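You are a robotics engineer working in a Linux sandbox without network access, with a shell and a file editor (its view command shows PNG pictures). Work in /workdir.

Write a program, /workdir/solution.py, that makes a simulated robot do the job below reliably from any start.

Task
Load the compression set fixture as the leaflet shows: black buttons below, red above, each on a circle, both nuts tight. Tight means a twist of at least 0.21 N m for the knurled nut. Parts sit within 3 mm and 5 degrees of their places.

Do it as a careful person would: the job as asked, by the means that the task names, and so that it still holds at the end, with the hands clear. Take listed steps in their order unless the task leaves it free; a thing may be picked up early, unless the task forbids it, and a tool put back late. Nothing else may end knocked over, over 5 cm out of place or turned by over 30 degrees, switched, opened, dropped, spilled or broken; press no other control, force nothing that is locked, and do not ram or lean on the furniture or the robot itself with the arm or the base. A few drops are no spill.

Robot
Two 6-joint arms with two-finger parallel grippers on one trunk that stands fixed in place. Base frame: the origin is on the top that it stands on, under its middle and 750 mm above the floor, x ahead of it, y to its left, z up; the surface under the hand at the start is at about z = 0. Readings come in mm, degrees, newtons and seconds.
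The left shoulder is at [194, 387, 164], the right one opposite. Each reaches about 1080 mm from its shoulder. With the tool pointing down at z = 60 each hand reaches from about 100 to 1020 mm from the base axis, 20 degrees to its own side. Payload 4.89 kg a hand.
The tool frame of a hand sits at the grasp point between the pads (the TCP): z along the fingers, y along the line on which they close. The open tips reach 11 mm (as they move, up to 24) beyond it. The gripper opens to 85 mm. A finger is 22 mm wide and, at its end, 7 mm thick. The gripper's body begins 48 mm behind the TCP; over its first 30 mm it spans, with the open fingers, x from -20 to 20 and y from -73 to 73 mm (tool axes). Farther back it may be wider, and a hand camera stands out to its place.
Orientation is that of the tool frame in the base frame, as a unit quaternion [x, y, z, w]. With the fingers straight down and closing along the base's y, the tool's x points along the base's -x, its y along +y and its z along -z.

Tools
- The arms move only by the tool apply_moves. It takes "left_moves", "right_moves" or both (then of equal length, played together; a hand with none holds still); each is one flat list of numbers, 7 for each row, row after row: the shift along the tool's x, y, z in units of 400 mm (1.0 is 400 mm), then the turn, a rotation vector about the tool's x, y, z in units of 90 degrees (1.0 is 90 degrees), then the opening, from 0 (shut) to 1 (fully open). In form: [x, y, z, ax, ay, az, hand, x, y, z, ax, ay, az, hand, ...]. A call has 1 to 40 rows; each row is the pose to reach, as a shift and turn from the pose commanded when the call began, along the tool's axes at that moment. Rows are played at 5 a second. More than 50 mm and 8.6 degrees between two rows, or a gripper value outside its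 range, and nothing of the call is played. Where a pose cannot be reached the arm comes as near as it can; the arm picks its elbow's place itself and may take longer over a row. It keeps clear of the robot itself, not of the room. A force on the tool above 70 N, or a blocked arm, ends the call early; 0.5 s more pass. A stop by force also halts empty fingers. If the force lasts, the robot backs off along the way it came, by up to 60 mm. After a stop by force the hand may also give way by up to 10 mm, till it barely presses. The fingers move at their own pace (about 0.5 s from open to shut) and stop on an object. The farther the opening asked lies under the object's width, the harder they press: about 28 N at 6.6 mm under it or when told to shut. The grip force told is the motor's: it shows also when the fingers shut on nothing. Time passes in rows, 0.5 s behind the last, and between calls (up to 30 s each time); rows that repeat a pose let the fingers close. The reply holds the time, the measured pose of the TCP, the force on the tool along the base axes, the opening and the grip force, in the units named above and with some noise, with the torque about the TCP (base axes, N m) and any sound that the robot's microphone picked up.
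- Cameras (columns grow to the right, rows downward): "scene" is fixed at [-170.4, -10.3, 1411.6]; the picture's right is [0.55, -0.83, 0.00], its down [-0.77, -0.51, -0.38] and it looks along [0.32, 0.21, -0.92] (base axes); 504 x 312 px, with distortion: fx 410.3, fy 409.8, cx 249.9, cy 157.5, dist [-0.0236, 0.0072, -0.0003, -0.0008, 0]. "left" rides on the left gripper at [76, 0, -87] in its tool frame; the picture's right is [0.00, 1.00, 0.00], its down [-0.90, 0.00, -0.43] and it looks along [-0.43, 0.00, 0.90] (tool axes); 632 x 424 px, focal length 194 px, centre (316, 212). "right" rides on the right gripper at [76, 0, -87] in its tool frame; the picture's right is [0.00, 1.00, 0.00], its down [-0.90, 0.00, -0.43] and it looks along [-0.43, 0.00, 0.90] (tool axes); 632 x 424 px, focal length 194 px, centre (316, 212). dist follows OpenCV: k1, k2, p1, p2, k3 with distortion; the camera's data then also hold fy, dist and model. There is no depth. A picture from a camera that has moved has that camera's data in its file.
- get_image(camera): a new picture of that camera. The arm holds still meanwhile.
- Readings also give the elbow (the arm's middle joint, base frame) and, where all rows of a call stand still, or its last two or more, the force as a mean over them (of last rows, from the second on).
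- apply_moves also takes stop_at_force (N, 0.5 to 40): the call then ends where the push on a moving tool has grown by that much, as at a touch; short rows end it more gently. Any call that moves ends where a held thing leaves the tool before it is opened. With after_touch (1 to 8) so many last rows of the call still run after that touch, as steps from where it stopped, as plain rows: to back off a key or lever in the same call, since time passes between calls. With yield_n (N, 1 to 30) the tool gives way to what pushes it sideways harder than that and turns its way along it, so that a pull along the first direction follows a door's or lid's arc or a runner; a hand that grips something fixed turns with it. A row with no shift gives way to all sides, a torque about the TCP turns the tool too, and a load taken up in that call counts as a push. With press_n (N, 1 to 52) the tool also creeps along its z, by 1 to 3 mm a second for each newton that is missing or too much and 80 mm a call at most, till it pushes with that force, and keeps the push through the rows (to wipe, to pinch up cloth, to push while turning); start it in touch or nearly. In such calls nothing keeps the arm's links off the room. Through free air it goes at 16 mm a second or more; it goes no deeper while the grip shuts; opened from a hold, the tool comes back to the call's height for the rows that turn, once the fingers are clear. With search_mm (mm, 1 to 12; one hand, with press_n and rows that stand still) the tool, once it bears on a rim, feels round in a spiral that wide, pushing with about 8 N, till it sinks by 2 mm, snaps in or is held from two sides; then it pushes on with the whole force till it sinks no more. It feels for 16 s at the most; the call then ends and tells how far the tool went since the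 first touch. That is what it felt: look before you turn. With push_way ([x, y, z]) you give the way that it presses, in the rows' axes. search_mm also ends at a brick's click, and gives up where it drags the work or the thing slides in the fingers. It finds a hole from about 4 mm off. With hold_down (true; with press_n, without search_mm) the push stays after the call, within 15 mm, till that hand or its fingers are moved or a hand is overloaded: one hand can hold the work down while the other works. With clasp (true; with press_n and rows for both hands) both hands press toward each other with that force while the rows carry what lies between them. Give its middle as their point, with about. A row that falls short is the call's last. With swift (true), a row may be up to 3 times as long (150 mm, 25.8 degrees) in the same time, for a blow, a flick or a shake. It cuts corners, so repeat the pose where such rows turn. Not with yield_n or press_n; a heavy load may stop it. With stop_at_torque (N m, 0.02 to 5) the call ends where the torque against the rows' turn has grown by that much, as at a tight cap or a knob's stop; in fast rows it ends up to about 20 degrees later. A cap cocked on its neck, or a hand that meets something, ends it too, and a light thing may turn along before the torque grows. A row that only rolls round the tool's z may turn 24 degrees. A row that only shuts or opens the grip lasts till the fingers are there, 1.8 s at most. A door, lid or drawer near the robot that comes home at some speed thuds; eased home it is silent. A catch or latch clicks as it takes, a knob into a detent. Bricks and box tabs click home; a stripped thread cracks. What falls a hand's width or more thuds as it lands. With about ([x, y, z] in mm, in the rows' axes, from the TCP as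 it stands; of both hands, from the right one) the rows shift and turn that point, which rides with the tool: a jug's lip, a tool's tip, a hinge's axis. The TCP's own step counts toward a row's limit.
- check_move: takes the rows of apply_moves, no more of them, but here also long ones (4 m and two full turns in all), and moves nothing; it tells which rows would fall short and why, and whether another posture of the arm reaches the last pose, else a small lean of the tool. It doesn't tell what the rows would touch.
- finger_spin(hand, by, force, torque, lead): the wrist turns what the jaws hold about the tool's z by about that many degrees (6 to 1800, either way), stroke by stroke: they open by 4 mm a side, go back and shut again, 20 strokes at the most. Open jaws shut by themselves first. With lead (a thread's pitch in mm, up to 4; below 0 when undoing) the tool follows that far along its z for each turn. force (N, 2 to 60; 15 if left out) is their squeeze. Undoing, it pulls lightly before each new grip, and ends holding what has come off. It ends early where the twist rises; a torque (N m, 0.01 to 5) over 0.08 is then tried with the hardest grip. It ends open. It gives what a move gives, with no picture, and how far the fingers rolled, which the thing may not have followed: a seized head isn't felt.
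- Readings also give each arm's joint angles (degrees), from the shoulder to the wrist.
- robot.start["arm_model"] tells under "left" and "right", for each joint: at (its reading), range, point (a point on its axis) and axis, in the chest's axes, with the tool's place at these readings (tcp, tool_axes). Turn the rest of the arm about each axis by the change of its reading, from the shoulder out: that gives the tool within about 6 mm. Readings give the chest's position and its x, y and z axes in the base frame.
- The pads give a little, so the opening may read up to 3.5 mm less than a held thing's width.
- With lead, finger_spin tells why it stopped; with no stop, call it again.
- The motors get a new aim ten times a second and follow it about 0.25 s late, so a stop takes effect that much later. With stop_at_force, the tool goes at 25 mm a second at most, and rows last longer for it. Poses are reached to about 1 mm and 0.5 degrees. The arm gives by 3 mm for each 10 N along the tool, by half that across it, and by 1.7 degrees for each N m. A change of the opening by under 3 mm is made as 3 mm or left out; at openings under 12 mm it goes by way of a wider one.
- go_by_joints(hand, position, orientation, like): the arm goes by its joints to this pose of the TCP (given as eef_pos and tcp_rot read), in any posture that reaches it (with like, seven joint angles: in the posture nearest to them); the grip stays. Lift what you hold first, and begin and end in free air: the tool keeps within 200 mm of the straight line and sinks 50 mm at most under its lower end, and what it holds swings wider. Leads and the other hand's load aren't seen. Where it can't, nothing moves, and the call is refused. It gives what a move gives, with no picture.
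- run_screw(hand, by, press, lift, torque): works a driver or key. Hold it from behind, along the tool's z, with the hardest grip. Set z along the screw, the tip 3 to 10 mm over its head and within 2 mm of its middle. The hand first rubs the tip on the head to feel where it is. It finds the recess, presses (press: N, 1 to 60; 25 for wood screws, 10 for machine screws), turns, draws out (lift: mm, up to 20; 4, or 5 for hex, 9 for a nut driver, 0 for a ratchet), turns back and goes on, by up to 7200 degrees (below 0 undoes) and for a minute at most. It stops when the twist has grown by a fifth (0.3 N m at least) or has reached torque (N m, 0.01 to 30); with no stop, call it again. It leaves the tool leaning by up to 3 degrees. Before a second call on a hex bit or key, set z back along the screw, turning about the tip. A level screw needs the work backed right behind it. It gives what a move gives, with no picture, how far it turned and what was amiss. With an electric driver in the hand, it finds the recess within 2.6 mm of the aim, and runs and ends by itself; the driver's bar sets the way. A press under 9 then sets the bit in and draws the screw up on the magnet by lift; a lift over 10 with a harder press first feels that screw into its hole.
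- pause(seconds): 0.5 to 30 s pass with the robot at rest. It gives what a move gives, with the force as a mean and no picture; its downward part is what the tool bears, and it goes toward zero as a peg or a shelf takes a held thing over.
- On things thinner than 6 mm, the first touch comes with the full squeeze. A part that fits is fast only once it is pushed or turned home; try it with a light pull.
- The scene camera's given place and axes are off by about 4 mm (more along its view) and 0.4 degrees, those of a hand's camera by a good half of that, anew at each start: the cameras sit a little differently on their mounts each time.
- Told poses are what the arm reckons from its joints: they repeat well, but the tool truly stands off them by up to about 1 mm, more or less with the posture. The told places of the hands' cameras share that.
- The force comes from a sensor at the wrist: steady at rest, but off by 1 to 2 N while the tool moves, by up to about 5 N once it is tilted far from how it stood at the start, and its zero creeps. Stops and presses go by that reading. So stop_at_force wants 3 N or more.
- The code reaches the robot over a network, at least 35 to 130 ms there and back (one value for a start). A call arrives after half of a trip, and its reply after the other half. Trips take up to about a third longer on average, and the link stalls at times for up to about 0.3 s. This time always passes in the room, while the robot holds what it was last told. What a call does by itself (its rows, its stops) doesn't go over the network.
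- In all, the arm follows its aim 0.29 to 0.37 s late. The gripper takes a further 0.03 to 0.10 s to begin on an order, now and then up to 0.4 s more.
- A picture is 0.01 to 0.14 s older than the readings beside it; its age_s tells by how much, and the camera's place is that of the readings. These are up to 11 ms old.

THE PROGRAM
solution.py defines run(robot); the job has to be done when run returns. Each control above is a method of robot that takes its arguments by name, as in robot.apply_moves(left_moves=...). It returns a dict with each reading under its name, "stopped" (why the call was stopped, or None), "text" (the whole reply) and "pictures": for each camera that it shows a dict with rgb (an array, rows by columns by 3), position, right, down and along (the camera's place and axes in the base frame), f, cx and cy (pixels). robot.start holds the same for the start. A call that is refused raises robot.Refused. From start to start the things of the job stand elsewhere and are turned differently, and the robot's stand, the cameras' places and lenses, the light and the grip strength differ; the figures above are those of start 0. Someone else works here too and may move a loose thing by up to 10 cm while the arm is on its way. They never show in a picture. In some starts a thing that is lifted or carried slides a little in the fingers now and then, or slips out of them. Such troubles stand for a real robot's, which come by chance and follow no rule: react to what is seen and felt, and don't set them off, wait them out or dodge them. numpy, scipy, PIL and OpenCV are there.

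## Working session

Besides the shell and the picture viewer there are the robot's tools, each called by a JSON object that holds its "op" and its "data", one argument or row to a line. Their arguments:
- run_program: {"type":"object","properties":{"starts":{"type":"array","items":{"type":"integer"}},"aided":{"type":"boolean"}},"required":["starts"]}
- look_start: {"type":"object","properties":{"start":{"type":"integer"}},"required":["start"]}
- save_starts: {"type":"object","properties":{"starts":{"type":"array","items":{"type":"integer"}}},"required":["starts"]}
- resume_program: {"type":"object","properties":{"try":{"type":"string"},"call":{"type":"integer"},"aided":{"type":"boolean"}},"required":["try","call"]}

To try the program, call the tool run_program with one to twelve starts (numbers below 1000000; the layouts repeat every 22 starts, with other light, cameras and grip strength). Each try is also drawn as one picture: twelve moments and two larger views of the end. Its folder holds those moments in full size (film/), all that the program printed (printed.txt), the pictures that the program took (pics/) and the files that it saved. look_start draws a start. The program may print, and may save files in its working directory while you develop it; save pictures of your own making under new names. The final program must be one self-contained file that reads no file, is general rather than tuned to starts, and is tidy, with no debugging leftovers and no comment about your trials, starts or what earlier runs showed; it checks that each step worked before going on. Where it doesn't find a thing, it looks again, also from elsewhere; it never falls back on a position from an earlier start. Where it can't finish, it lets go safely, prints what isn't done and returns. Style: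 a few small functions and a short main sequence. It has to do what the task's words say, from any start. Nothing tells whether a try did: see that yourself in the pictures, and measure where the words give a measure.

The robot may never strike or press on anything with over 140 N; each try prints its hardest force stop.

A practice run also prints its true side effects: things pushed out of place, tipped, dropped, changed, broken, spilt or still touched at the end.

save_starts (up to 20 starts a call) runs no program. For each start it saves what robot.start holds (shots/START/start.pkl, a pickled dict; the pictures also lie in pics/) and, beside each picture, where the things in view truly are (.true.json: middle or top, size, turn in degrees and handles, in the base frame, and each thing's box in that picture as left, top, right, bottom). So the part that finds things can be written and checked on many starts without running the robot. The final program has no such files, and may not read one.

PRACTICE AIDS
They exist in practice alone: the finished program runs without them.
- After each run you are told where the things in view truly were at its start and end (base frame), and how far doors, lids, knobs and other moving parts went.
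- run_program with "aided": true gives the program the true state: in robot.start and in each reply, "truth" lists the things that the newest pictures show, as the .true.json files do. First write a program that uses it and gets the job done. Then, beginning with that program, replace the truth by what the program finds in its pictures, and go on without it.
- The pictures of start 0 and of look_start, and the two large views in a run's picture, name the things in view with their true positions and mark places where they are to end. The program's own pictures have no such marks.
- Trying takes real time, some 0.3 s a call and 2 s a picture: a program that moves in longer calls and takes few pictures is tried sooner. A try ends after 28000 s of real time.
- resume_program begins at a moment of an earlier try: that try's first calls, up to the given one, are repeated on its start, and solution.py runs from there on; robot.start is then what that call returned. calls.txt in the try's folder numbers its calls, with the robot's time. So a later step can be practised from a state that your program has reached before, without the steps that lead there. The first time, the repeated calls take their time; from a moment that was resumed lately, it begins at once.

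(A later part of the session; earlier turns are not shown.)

```bash
cd /workdir; ls; wc -l src/*.py
```

```text
a.txt
b.txt
build.sh
core.py
core_old.py
ds.py
ed.py
exp_a.py
exp_b.py
exp_c.py
exp_d.py
exp_e.py
exp_f.py
exp_g.py
exp_h.py
exp_head.py
exp_head2.py
exp_i.py
exp_nut.py
exp_probe.py
final_v1.py
final_v2.py
fits.pkl
lay.py
lg.py
lib0.py
m1.py
mont.py
old_rings.txt
pics
places.pkl
plates.pkl
prof0.pkl
prof1.pkl
r46.sh
rings.txt
rp.py
runs
shots
side.py
side2.py
side3.py
sm.py
solution.py
src
src_old1
src_old2
src_old3
src_old4
src_old5
src_old6
src_old7
src_old8
src_old9
start0
t1.py
t10.py
t11.py
t12.py
t12.txt
t13.py
t14.py
t15.py
t16.py
t17.py
t18.py
t19.py
t2.py
t20.py
t21.py
t22.py
t23.py
t24.py
t25.py
t26.py
t27.py
t28.py
t29.py
t3.py
t30.py
t31.py
t32.py
t33.py
t34.py
t35.py
t36.py
t37.py
t38.py
t39.py
t4.py
t40.py
t41.py
t42.py
t43.py
t44.py
t45.py
t46.py
t47.py
t48.py
t49.py
t5.py
t50.py
t51.py
t52.py
t53.py
t54.py
t6.py
t7.py
t8.py
t9.py
tn.py
tr.py
tw.py
up.py
v
xb.sh
xh.sh
xi.sh
  401 src/a_vision.py
  148 src/b_motion.py
  103 src/c_arm.py
  837 src/d_job.py
   82 src/z_dev.py
 1571 total
```

```bash
cd /workdir; cat src/a_vision.py
```

```text
"""Loads the compression set fixture: rings, black buttons, platen, rings, red buttons, platen, nuts.

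Lengths are in mm and angles in degrees, in the base frame unless a comment says otherwise.
"""
from collections import Counter
from contextlib import suppress
from copy import copy
from dataclasses import dataclass, replace
from functools import cache, partial
from itertools import chain, combinations, islice, product

import cv2
import numpy as np
from scipy import ndimage
from scipy.spatial.transform import Rotation

# ---------------------------------------------------------------- the kit

# Tubes and shells belong to the neighbouring kit; they are known so as not to pass for rings and nuts.
WIDTH = {"ring": 24.0, "black": 29.0, "red": 29.0, "nut": 32.0, "platen": 50.0, "base": 80.0,
         "stud": 10.0, "rest": 96.0, "tube": 19.0, "shell": 36.0}
HEIGHT = {"ring": 9.4, "black": 12.5, "red": 12.5, "nut": 18.0, "platen": 8.0, "base": 17.0,
          "stud": 68.0, "rest": 14.0, "tube": 24.0, "shell": 24.0}
LENGTH = {"platen": 188.0, "base": 200.0, "rest": 112.0}
BUTTONS, BRASS = ("black", "red"), ("ring", "tube")
UPRIGHT, ON_EDGE, TURNED_OVER = 0, 90, 180
KNURL = (6.0, 17.0)  # from where to where a nut has its full width
CIRCLES, CIRCLE_RADIUS = (-40.0, 0.0, 40.0), 16.15
STUDS, PITCH = (-76.0, 76.0), 1.5
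LEAFLET_WIDTH, LEAFLET_DEPTH, LEAFLET_HEIGHT, LEAFLET_SLOPE = 420.0, 193.0, 265.0, 63.0
UP = np.array([0.0, 0.0, 1.0])


@dataclass(eq=False)
class Thing:
    """A part, given by the middle of its underside; a leaflet, by the middle of its front edge."""
    kind: str
    foot: np.ndarray
    yaw: float = 0.0
    score: float = 1.0
    tilt: int = UPRIGHT  # on its edge, a round part has its axis along yaw

    @property
    def height(self):
        return (WIDTH if self.tilt == ON_EDGE else HEIGHT)[self.kind]

    @property
    def top(self):
        return self.foot + self.height * UP

    @property
    def oblong(self):
        return self.kind in LENGTH or self.tilt == ON_EDGE

    def moved(self, shift):
        return replace(self, foot=self.foot + shift)


def direction(yaw):
    a = np.radians(yaw)
    return np.stack([np.cos(a), np.sin(a), 0 * a], -1)


def bearing(v):
    return np.degrees(np.arctan2(v[..., 1], v[..., 0]))


def wrap(angle, period=360):
    return (angle + period / 2) % period - period / 2


def flat(v):
    return np.hypot(v[..., 0], v[..., 1])


def turn(rotvec):
    return Rotation.from_rotvec(rotvec, degrees=True).as_matrix()


def outside(*gaps):
    """Distance to a body, from the gaps to its faces."""
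    return np.linalg.norm(np.maximum(gaps, 0), axis=0) + np.minimum(np.max(gaps, 0), 0)


# ---------------------------------------------------------------- pictures

class View:
    """A hand camera's picture; mount is the camera's correction (shift, turn) in its own axes.

    The camera's place is reckoned from the TCP, so that what it sees shares the arm's own error.
    """
    FINGER_ROW, FROM_TCP = 228, np.array([0.0, -31.2, -111.2])

    def __init__(self, picture, tcp, opening, mount):
        self.picture, self.tcp, self.opening = picture, tcp, opening
        self.remount(mount)
        r, g, b = np.moveaxis(picture["rgb"].astype(np.float32) + 12, -1, 0)
        table = [np.median(c[:self.FINGER_ROW]) for c in (r, g, r / g, g / b)]
        self.grey = (r + g + b) / (3 * table[1])
        self.yellow = np.log(g / b / table[3])
        redness = np.log(r / g / table[2])
        dark = np.clip(1.6 * (0.85 - r / table[0]), 0, 1) * np.clip(2 - 5 * np.maximum(redness, self.yellow), 0, 1)
        brass = np.clip(2.2 * self.yellow, 0, 1) * np.clip(2.5 - 6 * redness, 0, 1)
        self.likeness = {"black": dark, "nut": dark, "shell": dark, "ring": brass, "tube": brass,
                         "red": np.clip(1.4 * redness, 0, 1)}

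    def with_glare(self):
        """The same view for brass parts alone, which look white where they mirror a lamp."""
        around = cv2.medianBlur(self.picture["rgb"].astype(np.uint8), 71) + 12.0
        lighter = np.log((self.picture["rgb"] + 12.0) / around).max(2)
        view = copy(self)
        view.likeness = dict.fromkeys(BRASS, np.minimum(self.likeness["ring"] + np.maximum(3 * lighter - 0.1, 0), 0.7))
        return view

    def remount(self, mount):
        axes = np.column_stack([self.picture[k] for k in ("right", "down", "along")])
        self.eye = self.tcp + axes @ (self.FROM_TCP + mount[:3])
        self.axes = axes @ turn(mount[3:])

    def pixels(self, points):
        q = (points - self.eye) @ self.axes
        centre = np.array([self.picture["cx"], self.picture["cy"]]) - 0.5
        return q[..., :2] / np.maximum(q[..., 2:], 1) * self.picture["f"] + centre

    def sample(self, image, points):
        uv = self.pixels(points)
        return ndimage.map_coordinates(image, [uv[..., 1], uv[..., 0]], order=1, mode="nearest")

    def shows(self, points):
        """Whether points lie in the part of the picture that the fingers leave free."""
        u, v = np.moveaxis(self.pixels(points), -1, 0)
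        side = abs(u - self.picture["cx"])
        free = self.FINGER_ROW + 0.55 * np.maximum(side - 100, 0) + 90 * (side < 0.75 * self.opening - 8)
        return (side < self.picture["cx"] - 2) & (v > 1) & (v < free)

    def grid(self, z, step):
        """A level grid of points under the camera."""
        half = 1.3 * max(self.eye[2] - z, 150)
        span = np.arange(-half, half, step)
        x, y = np.meshgrid(self.eye[0] + span, self.eye[1] + span, indexing="ij")
        return np.stack([x, y, np.full_like(x, z)], -1)

    def pixel_size(self, point):
        return np.linalg.norm(point - self.eye) / self.picture["f"]


def peaks(score, size, least):
    found = np.argwhere((score == ndimage.maximum_filter(score, size)) & (score > least))
    return sorted(map(tuple, found), key=lambda at: -score[at])


def trace(view, image, points, normals, reach, line=False, axis=UP):
    """Looks along the normals for a falling edge or a dark line.

    Gives each offset, its contrast, and how the offset changes with a shift of its point.
    """
    steps = np.linspace(-reach, reach, 41)
    pitch, pixel = steps[1] - steps[0], view.pixel_size(points.mean(0))
    profile = view.sample(image, points[:, None] + steps[:, None] * normals[:, None])
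    sigma = 0.7 * pixel / pitch
    response = ndimage.gaussian_filter1d(profile - profile.mean(1, keepdims=True), sigma,
                                         order=2 if line else 1, mode="nearest")
    response *= sigma ** 2 / profile.mean(1, keepdims=True) if line else -sigma
    best = response[:, 1:-1].argmax(1) + 1
    low, mid, high = (response[np.arange(len(best)), best + k] for k in (-1, 0, 1))
    offset = steps[best] + pitch * np.clip(0.5 * (high - low) / np.maximum(2 * mid - low - high, 1e-9), -1, 1)
    slope = np.cross(np.cross(axis, normals), points - view.eye)
    return offset, mid, slope / np.sum(slope * normals, 1, keepdims=True)


def robust_solve(rows, values, spread, noise, prior=0.0):
    """Least squares that ignores outliers; the unknowns are expected within spread of prior."""
    x = np.zeros(rows.shape[1])
    stiffness = (noise / np.asarray(spread, float)) ** 2
    for scale in (8, 4, 2, 1, 1, 1):
        weighted = rows.T / (1 + ((rows @ x - values) / (scale * noise)) ** 2) ** 2
        x = np.linalg.solve(weighted @ rows + np.diag(stiffness), weighted @ values + stiffness * prior)
    return x, np.abs(rows @ x - values)


def merge(things, distance):
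    """Joins sightings of the same thing: the best one gives the place, and their scores add up."""
    joined = []
    for thing in sorted(things, key=lambda t: -t.score):
        twin = next((t for t in joined if t.kind == thing.kind and flat(t.foot - thing.foot) < distance), None)
        if twin:
            twin.score += thing.score
        else:
            joined.append(thing)
    return [t for t in joined if not any(o.score > t.score and flat(o.foot - t.foot) < distance for o in joined)]


# ---------------------------------------------------------------- round parts

def fit_round(view, kind, foot):
    """Fits the outline of an upright part near foot; gives None unless it looks like its kind."""
    normals = direction(np.arange(0, 360, 7.5))
    pixel = view.pixel_size(foot)
    radius = WIDTH[kind] / 2 - 0.4 * pixel  # the bright table bleeds over an edge
    low, high = KNURL if kind == "nut" else (0, HEIGHT[kind])
    for reach in (8, 4, 1.5 + 1.5 * pixel):
        points = foot + radius * normals
        points[:, 2] += np.where(np.sum((points - view.eye) * normals, 1) > 0, high, low)
        offset, contrast, _ = trace(view, view.likeness[kind], points, normals, reach)
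        seen = (contrast > 0.025) & view.shows(points)
        x, miss = robust_solve(np.c_[normals[:, :2], np.ones(len(normals))][seen], offset[seen], [9, 9, 0.3], 0.5)
        foot = foot + [x[0], x[1], 0]
    support = np.sum(miss < 0.4 + 0.4 * pixel) / len(normals)
    thing = Thing(kind, foot, score=(support - 0.5) / pixel / (1 + x[2] ** 2))
    return judge_face(view, thing) if support > 0.68 and -1.25 < x[2] < 0.6 + 0.25 * pixel else None


def judge_face(view, thing):
    """The part, if its face is that of its kind; buttons carry white lettering unless they are turned over."""
    def face(image, radii):
        return view.sample(image, thing.top + np.array(radii)[:, None, None] * direction(np.arange(0, 360, 15)))

    radius = WIDTH[thing.kind] / 2
    rim = [0.7 * radius, 0.8 * radius]
    lettering = np.percentile(face(view.grey, [2, 4, 6, 8]), 85) - np.median(face(view.grey, rim))
    fits = np.percentile(face(view.likeness[thing.kind], rim), 30) > (0.3 if thing.kind in ("black", "nut") else 0.15)
    if thing.kind in BRASS and thing.foot[2] == 0:  # higher up, a stud may fill the hole
        hole, inner, outer = np.log(np.median(face(view.grey, [0.2 * radius, 0.6 * radius, 0.8 * radius]), 1))
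        thin_walled = inner < outer - 0.18
        fits &= abs(hole - outer) > 0.06 and thin_walled == (thing.kind == "tube")
        thing.score *= 3 if thin_walled else 1
    if thing.kind in BUTTONS and lettering < 0.15:
        thing.tilt = TURNED_OVER
    if thing.kind == "black" and lettering < 0.3:
        thing.score *= 0.4
    return thing if fits and (thing.kind != "nut" or lettering < 0.3) else None


def blobs(view, kind, z):
    """Points at height z where the picture shows a spot of about the kind's colour and size."""
    step = 2.0
    grid = view.grid(z, step)
    plan, sigma = view.sample(view.likeness[kind], grid), WIDTH[kind] / 3.5 / step
    blob = ndimage.gaussian_filter(plan, sigma) - ndimage.gaussian_filter(plan, 1.6 * sigma)
    return [grid[at] for at in peaks(blob * view.shows(grid), 7, 0.03 if kind == "ring" else 0.08)[:30]]


def find_rounds(view, z=0.0):
    """All buttons, rings and nuts that the picture shows lying flat at height z."""
    found = [fit_round(view, kind, spot - 7 * UP) for view in (view, view.with_glare())
             for kind in view.likeness for spot in blobs(view, kind, z + 7)]
    return merge([t for t in found if t], 12)


def fit_on_edge(view, kind, middle):
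    """A round part on its edge with about that middle; score tells how well its outline matches."""
    window = np.moveaxis(np.mgrid[-34:35, -34:35, 0:1], 0, -1)[:, :, 0]
    plan = view.sample(view.likeness[kind], middle + window).astype(np.float32)
    sight = (middle - view.eye) / np.linalg.norm(middle - view.eye)
    rays, fits = window[8:-8, 8:-8] + np.linspace(-24, 24, 25)[:, None, None, None] * sight, []
    for yaw in range(0, 180, 5):
        along, across, up = np.moveaxis(rays @ turn(yaw * UP), -1, 0)
        miss = outside(abs(along) - HEIGHT[kind] / 2, np.hypot(across, up) - WIDTH[kind] / 2).min(0)
        match = cv2.matchTemplate(plan, np.clip(0.3 - miss / 2, 0, 1).astype(np.float32), cv2.TM_CCOEFF_NORMED)
        shift = np.array(np.unravel_index(match.argmax(), match.shape)) - 8
        fits.append(Thing(kind, np.r_[middle[:2] + shift, 0], yaw, match.max(), ON_EDGE))
    return max(fits, key=lambda fit: fit.score)


def creep(view, button):
    """How far a button between two plates stands from its place, by the dark arc of its near side."""
    normals = direction(bearing(view.eye - button.foot) + np.arange(-85, 86, 5))
    darkness, shift = -np.log(view.picture["rgb"][..., 1] + 12.0), np.zeros(3)
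    for reach in (6, 4, 3):
        points = button.foot + shift + WIDTH[button.kind] / 2 * normals
        offset, _, _ = trace(view, darkness, points, normals, reach)
        shift[:2] += robust_solve(normals[:, :2], offset, [9, 9], 0.5)[0]
    return shift


# ---------------------------------------------------------------- base and platens

def trace_circles(view, middle, axes, reach):
    """Measures the three printed circles against a plate's pose: points, offsets, slopes."""
    normals = np.tile(direction(np.arange(0, 360, 6)), (3, 1)) @ axes.T
    points = middle + np.repeat(CIRCLES, 60)[:, None] * axes[:, 0] + CIRCLE_RADIUS * normals
    offset, contrast, slope = trace(view, view.grey, points, normals, reach, line=True, axis=axes[:, 2])
    seen = contrast > 0.008
    return points[seen], offset[seen], slope[seen]


def rigid_rows(points, slope, pivot):
    return np.c_[slope, np.radians(np.cross(points - pivot, slope))]


def fit_circles(view, middle, axes, lift=0.01, lean=0.001, reaches=(3.5, 2.5, 2.5)):
    """Refines a plate's pose; lift and lean are how freely it may rise and tilt. Also gives the share seen."""
    for reach in reaches:
        points, offset, slope = trace_circles(view, middle, axes, reach)
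        x, miss = robust_solve(rigid_rows(points, slope, middle), offset, [5, 5, lift, lean, lean, 5], 0.3)
        middle, axes = middle + x[:3], turn(x[3:]) @ axes
    return middle, axes, np.sum(miss < 0.45 * view.pixel_size(middle)) / 180


def side_contrast(view, middle, axes, kind):
    """How clearly a plate's two long edges show where they would be for that kind."""
    along = middle + np.linspace(-90, 90, 37)[:, None] * axes[:, 0]
    total = 0
    for side in (-axes[:, 1], axes[:, 1]):
        inner, outer = (along + (WIDTH[kind] / 2 + d) * side for d in (-2, 2))
        total += np.median(sum(abs(view.sample(i, inner) - view.sample(i, outer)) for i in (view.grey, view.yellow)))
    return total


def find_plates(view, z=20.0):
    """The bare base and platens with their tops near height z, by their rows of three circles."""
    grid = view.grid(z, 1.0)
    plan = np.log(view.sample(view.grey, grid))
    lines = np.clip(cv2.morphologyEx(cv2.GaussianBlur(plan, (0, 0), 0.7), cv2.MORPH_BLACKHAT, np.ones((6, 6))), 0, 0.1)
    gap = np.abs(np.hypot(*np.mgrid[-22:23, -22:23]) - CIRCLE_RADIUS)
    on, off = gap < 1.2, (gap > 3) & (gap < 5.5)
    score = cv2.filter2D(lines, -1, on / on.sum() - off / off.sum()) * view.shows(grid)
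    centres = np.array([grid[at] for at in peaks(score, 21, 0.02)[:30]]).reshape(-1, 3)
    found = []
    for i, j in np.argwhere(np.triu(np.abs(flat(centres[:, None] - centres) - 2 * CIRCLES[2]) < 5)):
        middle, axes = (centres[i] + centres[j]) / 2, turn(bearing(centres[j] - centres[i]) * UP)
        middle, axes, support = fit_circles(view, middle, axes, lift=5, lean=2)
        if support > 0.77 and axes[2, 2] > 0.985:  # the platen that is drawn on the leaflet slopes
            kind = max(("base", "platen"), key=lambda k: side_contrast(view, middle, axes, k))
            trust = support / view.pixel_size(middle)
            found.append(Thing(kind, middle - HEIGHT[kind] * UP, bearing(axes[:, 0]), trust))
    return merge(found, 25)


def adjust_camera(views, plate):
    """Solves for the camera's mount and a plate's place together, from pictures at several yaws."""
    mount, middle, yaw = np.zeros(6), plate.top, plate.yaw
    for reach in (7, 5, 3, 2.5, 2.5):
        rows, offsets = [], []
        for view in views:
            view.remount(mount)
            points, offset, slope = trace_circles(view, middle, turn(yaw * UP), reach)
            camera = -rigid_rows(points, slope, view.eye) @ np.kron(np.eye(2), view.axes)
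            rows.append(np.c_[camera, rigid_rows(points, slope, middle)[:, [0, 1, 5]]])
            offsets.append(offset)
        x, miss = robust_solve(np.vstack(rows), np.hstack(offsets), [0.7] * 3 + [0.1] * 3 + [9] * 3, 0.3,
                               np.r_[-mount, 0, 0, 0])
        mount, middle, yaw = mount + x[:6], middle + [x[6], x[7], 0], yaw + x[8]
    found = Thing(plate.kind, middle - HEIGHT[plate.kind] * UP, yaw)
    return (mount, found) if np.sum(miss < 0.45) > 90 * len(views) else None


# ---------------------------------------------------------------- the table

TABLE_STEP = 3.0
TABLE = np.stack(np.meshgrid(np.arange(0, 660, TABLE_STEP), np.arange(-600, 900, TABLE_STEP), [0.0],
                             indexing="ij"), -1)[:, :, 0]


def find_leaflets(views):
    """The standing leaflets, by the long straight edge where the yellowish table meets white card."""
    votes, count = 0, 0
    for view in views:
        near, far = TABLE - [7, 0, 0], TABLE + [4, 0, 0]
        paler = view.sample(view.yellow, near) - view.sample(view.yellow, far)
        plain = (view.sample(view.grey, far) > 0.5) & (view.sample(view.yellow, near) < 0.2)
        shown = view.shows(far) & view.shows(near)
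        votes, count = votes + shown * (np.clip(paler / 0.06, -1, 1) * plain - 0.4), count + shown
    edge = (votes / np.maximum(count, 1)).astype(np.float32)
    yaws = np.arange(-20, 20.1, 1.0)
    offsets = np.moveaxis(np.mgrid[-30:31, -75:76, 0:1], 0, -1)[:, :, 0] * TABLE_STEP
    scores = []
    for yaw in yaws:
        line = np.exp(-(offsets @ direction(yaw) / 4) ** 2) * (abs(offsets @ direction(yaw + 90)) < LEAFLET_WIDTH / 2)
        scores.append(cv2.filter2D(edge, -1, line / line.sum(), borderType=cv2.BORDER_CONSTANT))
    best, which = np.max(scores, 0), np.argmax(scores, 0)
    found = merge([Thing("leaflet", TABLE[at], yaws[which[at]], best[at]) for at in peaks(best, 31, 0.17)], 300)
    return [align_sides(views, leaflet) for leaflet in found]


def align_sides(views, leaflet):
    """Shifts a leaflet along its front edge to where its two sloping sides show."""
    across, slope = direction(leaflet.yaw + 90), np.radians(LEAFLET_SLOPE)
    rising = np.cos(slope) * direction(leaflet.yaw) + np.sin(slope) * UP
    shifts, total = np.arange(-60, 60.0), 0
    for side in (-across, across):
        edge = leaflet.foot + LEAFLET_WIDTH / 2 * side + np.arange(5, 280, 8)[:, None] * rising
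        edges = edge + shifts[:, None, None] * across
        for view in views:
            step = abs(view.sample(view.grey, edges + 2 * side) - view.sample(view.grey, edges - 2 * side))
            tint = view.sample(view.yellow, edges + 3 * side) - view.sample(view.yellow, edges - 3 * side)
            total += np.sum((np.minimum(step, 0.08) + np.clip(tint, -0.1, 0.1)) * view.shows(edge), 1)
    return Thing("leaflet", leaflet.foot + shifts[np.argmax(total)] * across, leaflet.yaw, leaflet.score)


def find_clutter(views, parts):
    """For each cell of the table, the distance to the nearest thing on it that is not one of parts."""
    least = np.full(TABLE.shape[:2], 2.0)
    for view in views:
        odd = view.sample(np.max(list(view.likeness.values()), 0), TABLE + 6 * UP)
        shown = view.shows(TABLE + 6 * UP) & (flat(TABLE - view.eye) < view.eye[2])
        least = np.where(shown, np.minimum(least, odd), least)
    taken = (least > 0.5) & (least < 2)
    for part in parts:
        taken &= flat(TABLE - part.foot) > WIDTH[part.kind] / 2 + 9
    return ndimage.distance_transform_edt(~ndimage.binary_opening(taken, np.ones((2, 2)))) * TABLE_STEP
```

```bash
cd /workdir; cat src/b_motion.py src/c_arm.py
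```

```text
# ---------------------------------------------------------------- the arms' geometry

# A pose is the TCP's x, y, z and the tool's yaw, pitch and roll away from pointing straight down.
DOWN = np.diag([-1.0, 1.0, -1.0])
ARM_FOOT = {"left": np.array([60.0, 420.0, 0.0]), "right": np.array([60.0, -420.0, 0.0])}
INWARD = {"left": -1, "right": 1}
SHOULDER, UPPER_ARM, FOREARM, ARM_OFFSET, WRIST_LINK, WRIST_TO_TCP = 164, 425, 392, 134, 100, 242
LEAST_WRIST_RADIUS, LEAST_SPAN, LONGEST_SPAN = 211, 160, 811
FULLY_OPEN, JAW_PLAY, SQUEEZE, PAD_HALF_WIDTH, FINGER_THICKNESS = 85.0, 11.0, 8.0, 11.0, 7.0


def tool_axes(poses):
    return Rotation.from_euler("ZYX", poses[..., 3:], degrees=True).as_matrix() @ DOWN


def shifted(pose, shift):
    return np.r_[pose[:3] + shift, pose[3:]]


def backed_off(pose, distance):
    return shifted(pose, -distance * tool_axes(pose)[:, 2])


def fingertip(opening):
    """How far the fingers reach beyond the TCP; they swing on links 57 mm long."""
    return np.sqrt(57.15 ** 2 - (opening / 2 - 5.9) ** 2) - 32.95


def tip_corner(pose):
    """The lowest corner of the shut fingertips."""
    axes = tool_axes(pose)
    return pose[:3] + axes @ np.r_[-np.sign(axes[2, :2]) * [PAD_HALF_WIDTH, FINGER_THICKNESS], fingertip(0)]


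def on_tips(point, pose):
    """The pose, turned nearly as the given one, at which the shut fingers stand on the point by one corner."""
    pose = np.r_[point, pose[3:] + [0, 2, 2]]
    middle = point + fingertip(0) * tool_axes(pose)[:, 2]
    return shifted(pose, point - np.r_[middle[:2], tip_corner(pose)[2]])


def posture(hand, poses):
    """For rows of poses: spheres along the arm, its heading, its wrist's roll and its slack in reach."""
    axes = tool_axes(poses)
    wrist = poses[:, :3] - WRIST_TO_TCP * axes[:, :, 2]
    out = wrist - ARM_FOOT[hand]
    heading = bearing(out) - INWARD[hand] * np.degrees(np.arcsin(np.minimum(ARM_OFFSET / flat(out), 1)))
    ahead, left = direction(heading), direction(heading + 90)
    link = np.cross(axes[:, :, 2], left)
    link /= np.linalg.norm(link, axis=1, keepdims=True)
    roll = np.degrees(np.arctan2(np.sum(link * axes[:, :, 1], 1), -np.sum(link * axes[:, :, 0], 1)))
    aside, root = INWARD[hand] * ARM_OFFSET * left, ARM_FOOT[hand] + SHOULDER * UP
    knuckle = wrist - WRIST_LINK * link - aside
    span = np.linalg.norm(knuckle - root, axis=1)
    rise = np.arctan2(knuckle[:, 2] - SHOULDER, np.sum((knuckle - root) * ahead, 1)) + np.arccos(
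        np.clip((UPPER_ARM ** 2 + span ** 2 - FOREARM ** 2) / (2 * UPPER_ARM * span), -1, 1))
    elbow = root + UPPER_ARM * (np.cos(rise)[:, None] * ahead + np.sin(rise)[:, None] * UP)
    links = [(root + aside, elbow + aside, 62, 7), (root + aside, root + aside, 88, 1),
             (elbow, knuckle, 50, 8), (knuckle + aside, wrist, 55, 3)]
    spheres = np.concatenate([np.insert(np.linspace(a, b, n, axis=1), 3, r, 2) for a, b, r, n in links], 1)
    return spheres, heading, -roll, np.min([flat(out) - LEAST_WRIST_RADIUS, span - LEAST_SPAN, LONGEST_SPAN - span], 0)


def unwound(hand, pose):
    """The same pose with the yaw that the wrist's limited roll gives it."""
    _, heading, roll, _ = posture(hand, pose[None])
    return np.r_[pose[:3], heading + roll + wrap(pose[3] - heading - roll), pose[4:]]


def pose_of(hand, position, axes):
    return unwound(hand, np.r_[position, Rotation.from_matrix(axes @ DOWN).as_euler("ZYX", degrees=True)])


def raised(hand, pose, height):
    """The pose lifted to the height, and drawn in where the arm would not reach so far up there."""
    pose, out = np.r_[pose[:2], max(height, pose[2]), pose[3:]], pose[:3] - ARM_FOOT[hand]
    short = max(5 - posture(hand, pose[None])[3][0], 0) * (flat(out) > 600)
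    return shifted(pose, -1.5 * short * direction(bearing(out)))


def hand_spheres(opening):
    """The gripper and its camera as rows of x, y, z and radius, in the tool frame."""
    tip, half = fingertip(opening), opening / 2
    finger = [(x, half + 4, tip - z, 4) for x in (-7, 0, 7) for z in (4, 12, 20, 28)]
    finger += [(0, half + 14, tip - 42, 15), (0, half / 2 + 30, -48, 18), (0, half / 5 + 45, -66, 21), (0, 15, -70, 22)]
    body = [(0, 0, -100, 42), (0, 0, -140, 45), (0, 0, -190, 45), (45, 0, -120, 28), (80, 0, -95, 32)]
    return np.vstack([finger, np.array(finger) * [1, -1, 1, 1], body])


def carried(poses, spheres):
    """Spheres of the tool frame at each of the poses."""
    centres = poses[:, None, :3] + spheres[:, :3] @ np.swapaxes(tool_axes(poses), 1, 2)
    return np.concatenate([centres, np.broadcast_to(spheres[:, 3:], centres.shape[:2] + (1,))], 2)


def straight(start, goal, step=42.0):
    change = goal - start
    count = np.ceil(max(np.linalg.norm(change[:3]) / step, np.linalg.norm(change[3:]) / 7, 1))
    return np.linspace(start, goal, int(count) + 1)[1:]


def screwing(pose, axis, angle, step=8.4):
    """A path from the pose on that turns clockwise about an upright axis and follows a nut down its stud."""
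    return np.array([np.r_[axis + turn(-by * UP) @ (pose[:3] - axis) - PITCH * by / 360 * UP, pose[3] - by, pose[4:]]
                     for by in np.linspace(0, angle, int(np.ceil(abs(angle) / step)) + 1)])


def with_margin(stops):
    """The same poses a few mm aside, on each side in turn."""
    return [np.array([shifted(stop, 5 * direction(side)) for stop in stops]) for side in range(0, 360, 90)]


def arc(hand, start, goal):
    """A path that bends round the arm's own foot."""
    def polar(pose):
        return np.r_[bearing(pose[:3] - ARM_FOOT[hand]), flat(pose[:3] - ARM_FOOT[hand]), pose[2:]]

    a, b = polar(start), polar(goal)
    length = np.linalg.norm((b - a)[:3] * [np.radians(max(a[1], b[1])), 1, 1])
    steps = np.linspace(a, b, int(np.ceil(max(length / 42, np.linalg.norm((b - a)[3:]) / 7, 1))) + 1)[1:]
    return np.c_[(ARM_FOOT[hand] + steps[:, 1:2] * direction(steps[:, 0]))[:, :2], steps[:, 2:]]


# ---------------------------------------------------------------- obstacles

def distance_to(thing, points):
    along, across, up = np.moveaxis((points - thing.foot) @ turn(thing.yaw * UP), -1, 0)
    if thing.kind == "leaflet":
        sin, cos = np.sin(np.radians(LEAFLET_SLOPE)), np.cos(np.radians(LEAFLET_SLOPE))
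        slope = np.max([up * cos - along * sin, along - LEAFLET_DEPTH, up - LEAFLET_HEIGHT], 0)
        return outside(slope, abs(across) - LEAFLET_WIDTH / 2) - 8
    if thing.kind in LENGTH:
        return outside(abs(along) - LENGTH[thing.kind] / 2, abs(across) - WIDTH[thing.kind] / 2, up - thing.height)
    return outside(np.hypot(along, across) - WIDTH[thing.kind] / 2, up - thing.height)


def from_nearer_foot(thing):
    return min((thing.foot - foot for foot in ARM_FOOT.values()), key=flat)


def distance_to_trunk(points):
    """Distance to the arms' feet and the camera pole; close by, the robot's own check has the last word."""
    x, y, z = np.moveaxis(points, -1, 0)
    feet = np.hypot(x - 60, abs(y) - 420)
    return np.min([outside(feet - 87, z - 100), outside(feet - 72, z - 235),
                   outside(x - 66, -60 - x, abs(y) - 26, z - 78), np.hypot(x + 0.2 * z + 5, y) - 25], 0)


# ---------------------------------------------------------------- moving an arm

class Trouble(Exception):
    """A step that did not work."""


class Arm:
    """One arm with its latest readings, its camera and what it holds."""

    def __init__(self, robot, hand):
        self.robot, self.hand = robot, hand
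        self.opening, self.mount, self.parked = FULLY_OPEN, np.zeros(6), False
        self.held = self.held_foot = self.held_axes = self.held_widths = None
        self.read(robot.start)

    def read(self, reply):
        self.axes = Rotation.from_quat(reply[f"{self.hand}_tcp_rot"]).as_matrix()
        self.pose = pose_of(self.hand, reply[f"{self.hand}_eef_pos"], self.axes)
        self.gap = reply[f"{self.hand}_opening"]
        self.force, self.torque = reply[f"{self.hand}_contact_force"], reply[f"{self.hand}_ft_torque"]
        return reply

    def twist_about(self, point):
        """The torque on the hand about the upright through the point, in N m."""
        return self.torque[2] + np.cross(self.pose[:3] - point, self.force)[2] / 1000

    def rows(self, path, openings=None):
        turns = Rotation.from_matrix(self.axes.T @ tool_axes(path)).as_rotvec(degrees=True)
        for before, this in zip(turns, turns[1:]):
            if np.linalg.norm(this - before) > 180:
                this -= 360 * this / np.linalg.norm(this)
        shifts = (path[:, :3] - self.pose[:3]) @ self.axes
        rows = np.c_[shifts / 400, turns / 90, np.broadcast_to(openings or self.opening, len(path)) / FULLY_OPEN]
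        return {f"{self.hand}_moves": rows.ravel().tolist()}

    def move(self, path, openings=None, **options):
        try:
            return self.read(self.robot.apply_moves(**self.rows(path, openings), **options))
        except self.robot.Refused as refusal:
            raise Trouble("the arm is not where it should be") from refusal

    def play(self, path, rest=2, **options):
        """Follows the path and rests at its end; tells whether it was stopped on the way."""
        path = np.vstack([path] + [path[-1]] * rest)
        for piece in np.array_split(path, -(-len(path) // 24)):
            stopped = self.move(piece, **options)["stopped"]
            if self.held and not self.held_widths[0] - 3.5 < self.gap < self.held_widths[1] + 2:
                kind, self.held = self.held.kind, None
                raise Trouble(f"a {kind} did not stay in the hand")
            if stopped:
                return True
        return False

    def go(self, goal, step=42.0, **options):
        return self.play(straight(self.pose, goal, step), **options)

    def can_follow(self, path, onward=()):
        """Asks the robot whether it reaches every pose without meeting itself."""
        some = path[np.unique(np.linspace(0, len(path) - 1, 28).round().astype(int))]
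        try:
            return "fall short" not in self.robot.check_move(**self.rows(np.vstack([some, *onward])))["text"]
        except self.robot.Refused:
            return False

    def look(self):
        picture = self.robot.get_image(camera=self.hand)["pictures"][self.hand]
        return View(picture, self.pose[:3], self.gap, self.mount)

    def set_jaws(self, opening):
        self.opening = opening
        self.play(self.pose[None], rest=3)

    def grip(self, part, anyhow=False):
        """Shuts the jaws on the part and notes where in the hand it lies; the jaws centre it."""
        width, height = WIDTH[part.kind], HEIGHT[part.kind]
        self.held, self.held_widths = part, (height, np.hypot(width, height)) if anyhow else (width, width)
        self.set_jaws(self.held_widths[0] - SQUEEZE)
        self.held_foot = (part.foot - self.pose[:3]) @ self.axes * [1, 0, 1]
        self.held_axes = self.axes.T @ turn(part.yaw * UP)

    def foot_of_held(self):
        return self.pose[:3] + self.axes @ self.held_foot

    def release(self):
        self.held = None
        self.set_jaws(min(self.gap + JAW_PLAY, FULLY_OPEN))

    def stroke(self, path):
        """Grips a nut, takes it along the path, lets go and comes back."""
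        openings = [self.opening] + [WIDTH["nut"] - SQUEEZE] * len(path) + [self.opening] * (len(path) + 1)
        self.move(np.vstack([path[0], path, path[::-1], path[0]]), openings)
        if self.gap < WIDTH["nut"] + 2:
            raise Trouble("the hand was stopped while it turned a nut")

    def spheres(self):
        if self.held is None:
            return hand_spheres(self.opening)
        length, width = (size.get(self.held.kind, WIDTH[self.held.kind]) for size in (LENGTH, WIDTH))
        body = np.stack(np.meshgrid(np.linspace(4 - length / 2, length / 2 - 4, int(length // 12)),
                                    [4 - width / 2, 0, width / 2 - 4], [4]), -1).reshape(-1, 3)
        return np.vstack([hand_spheres(self.gap), np.insert(self.held_foot + body @ self.held_axes.T, 3, 4, 1)])
```

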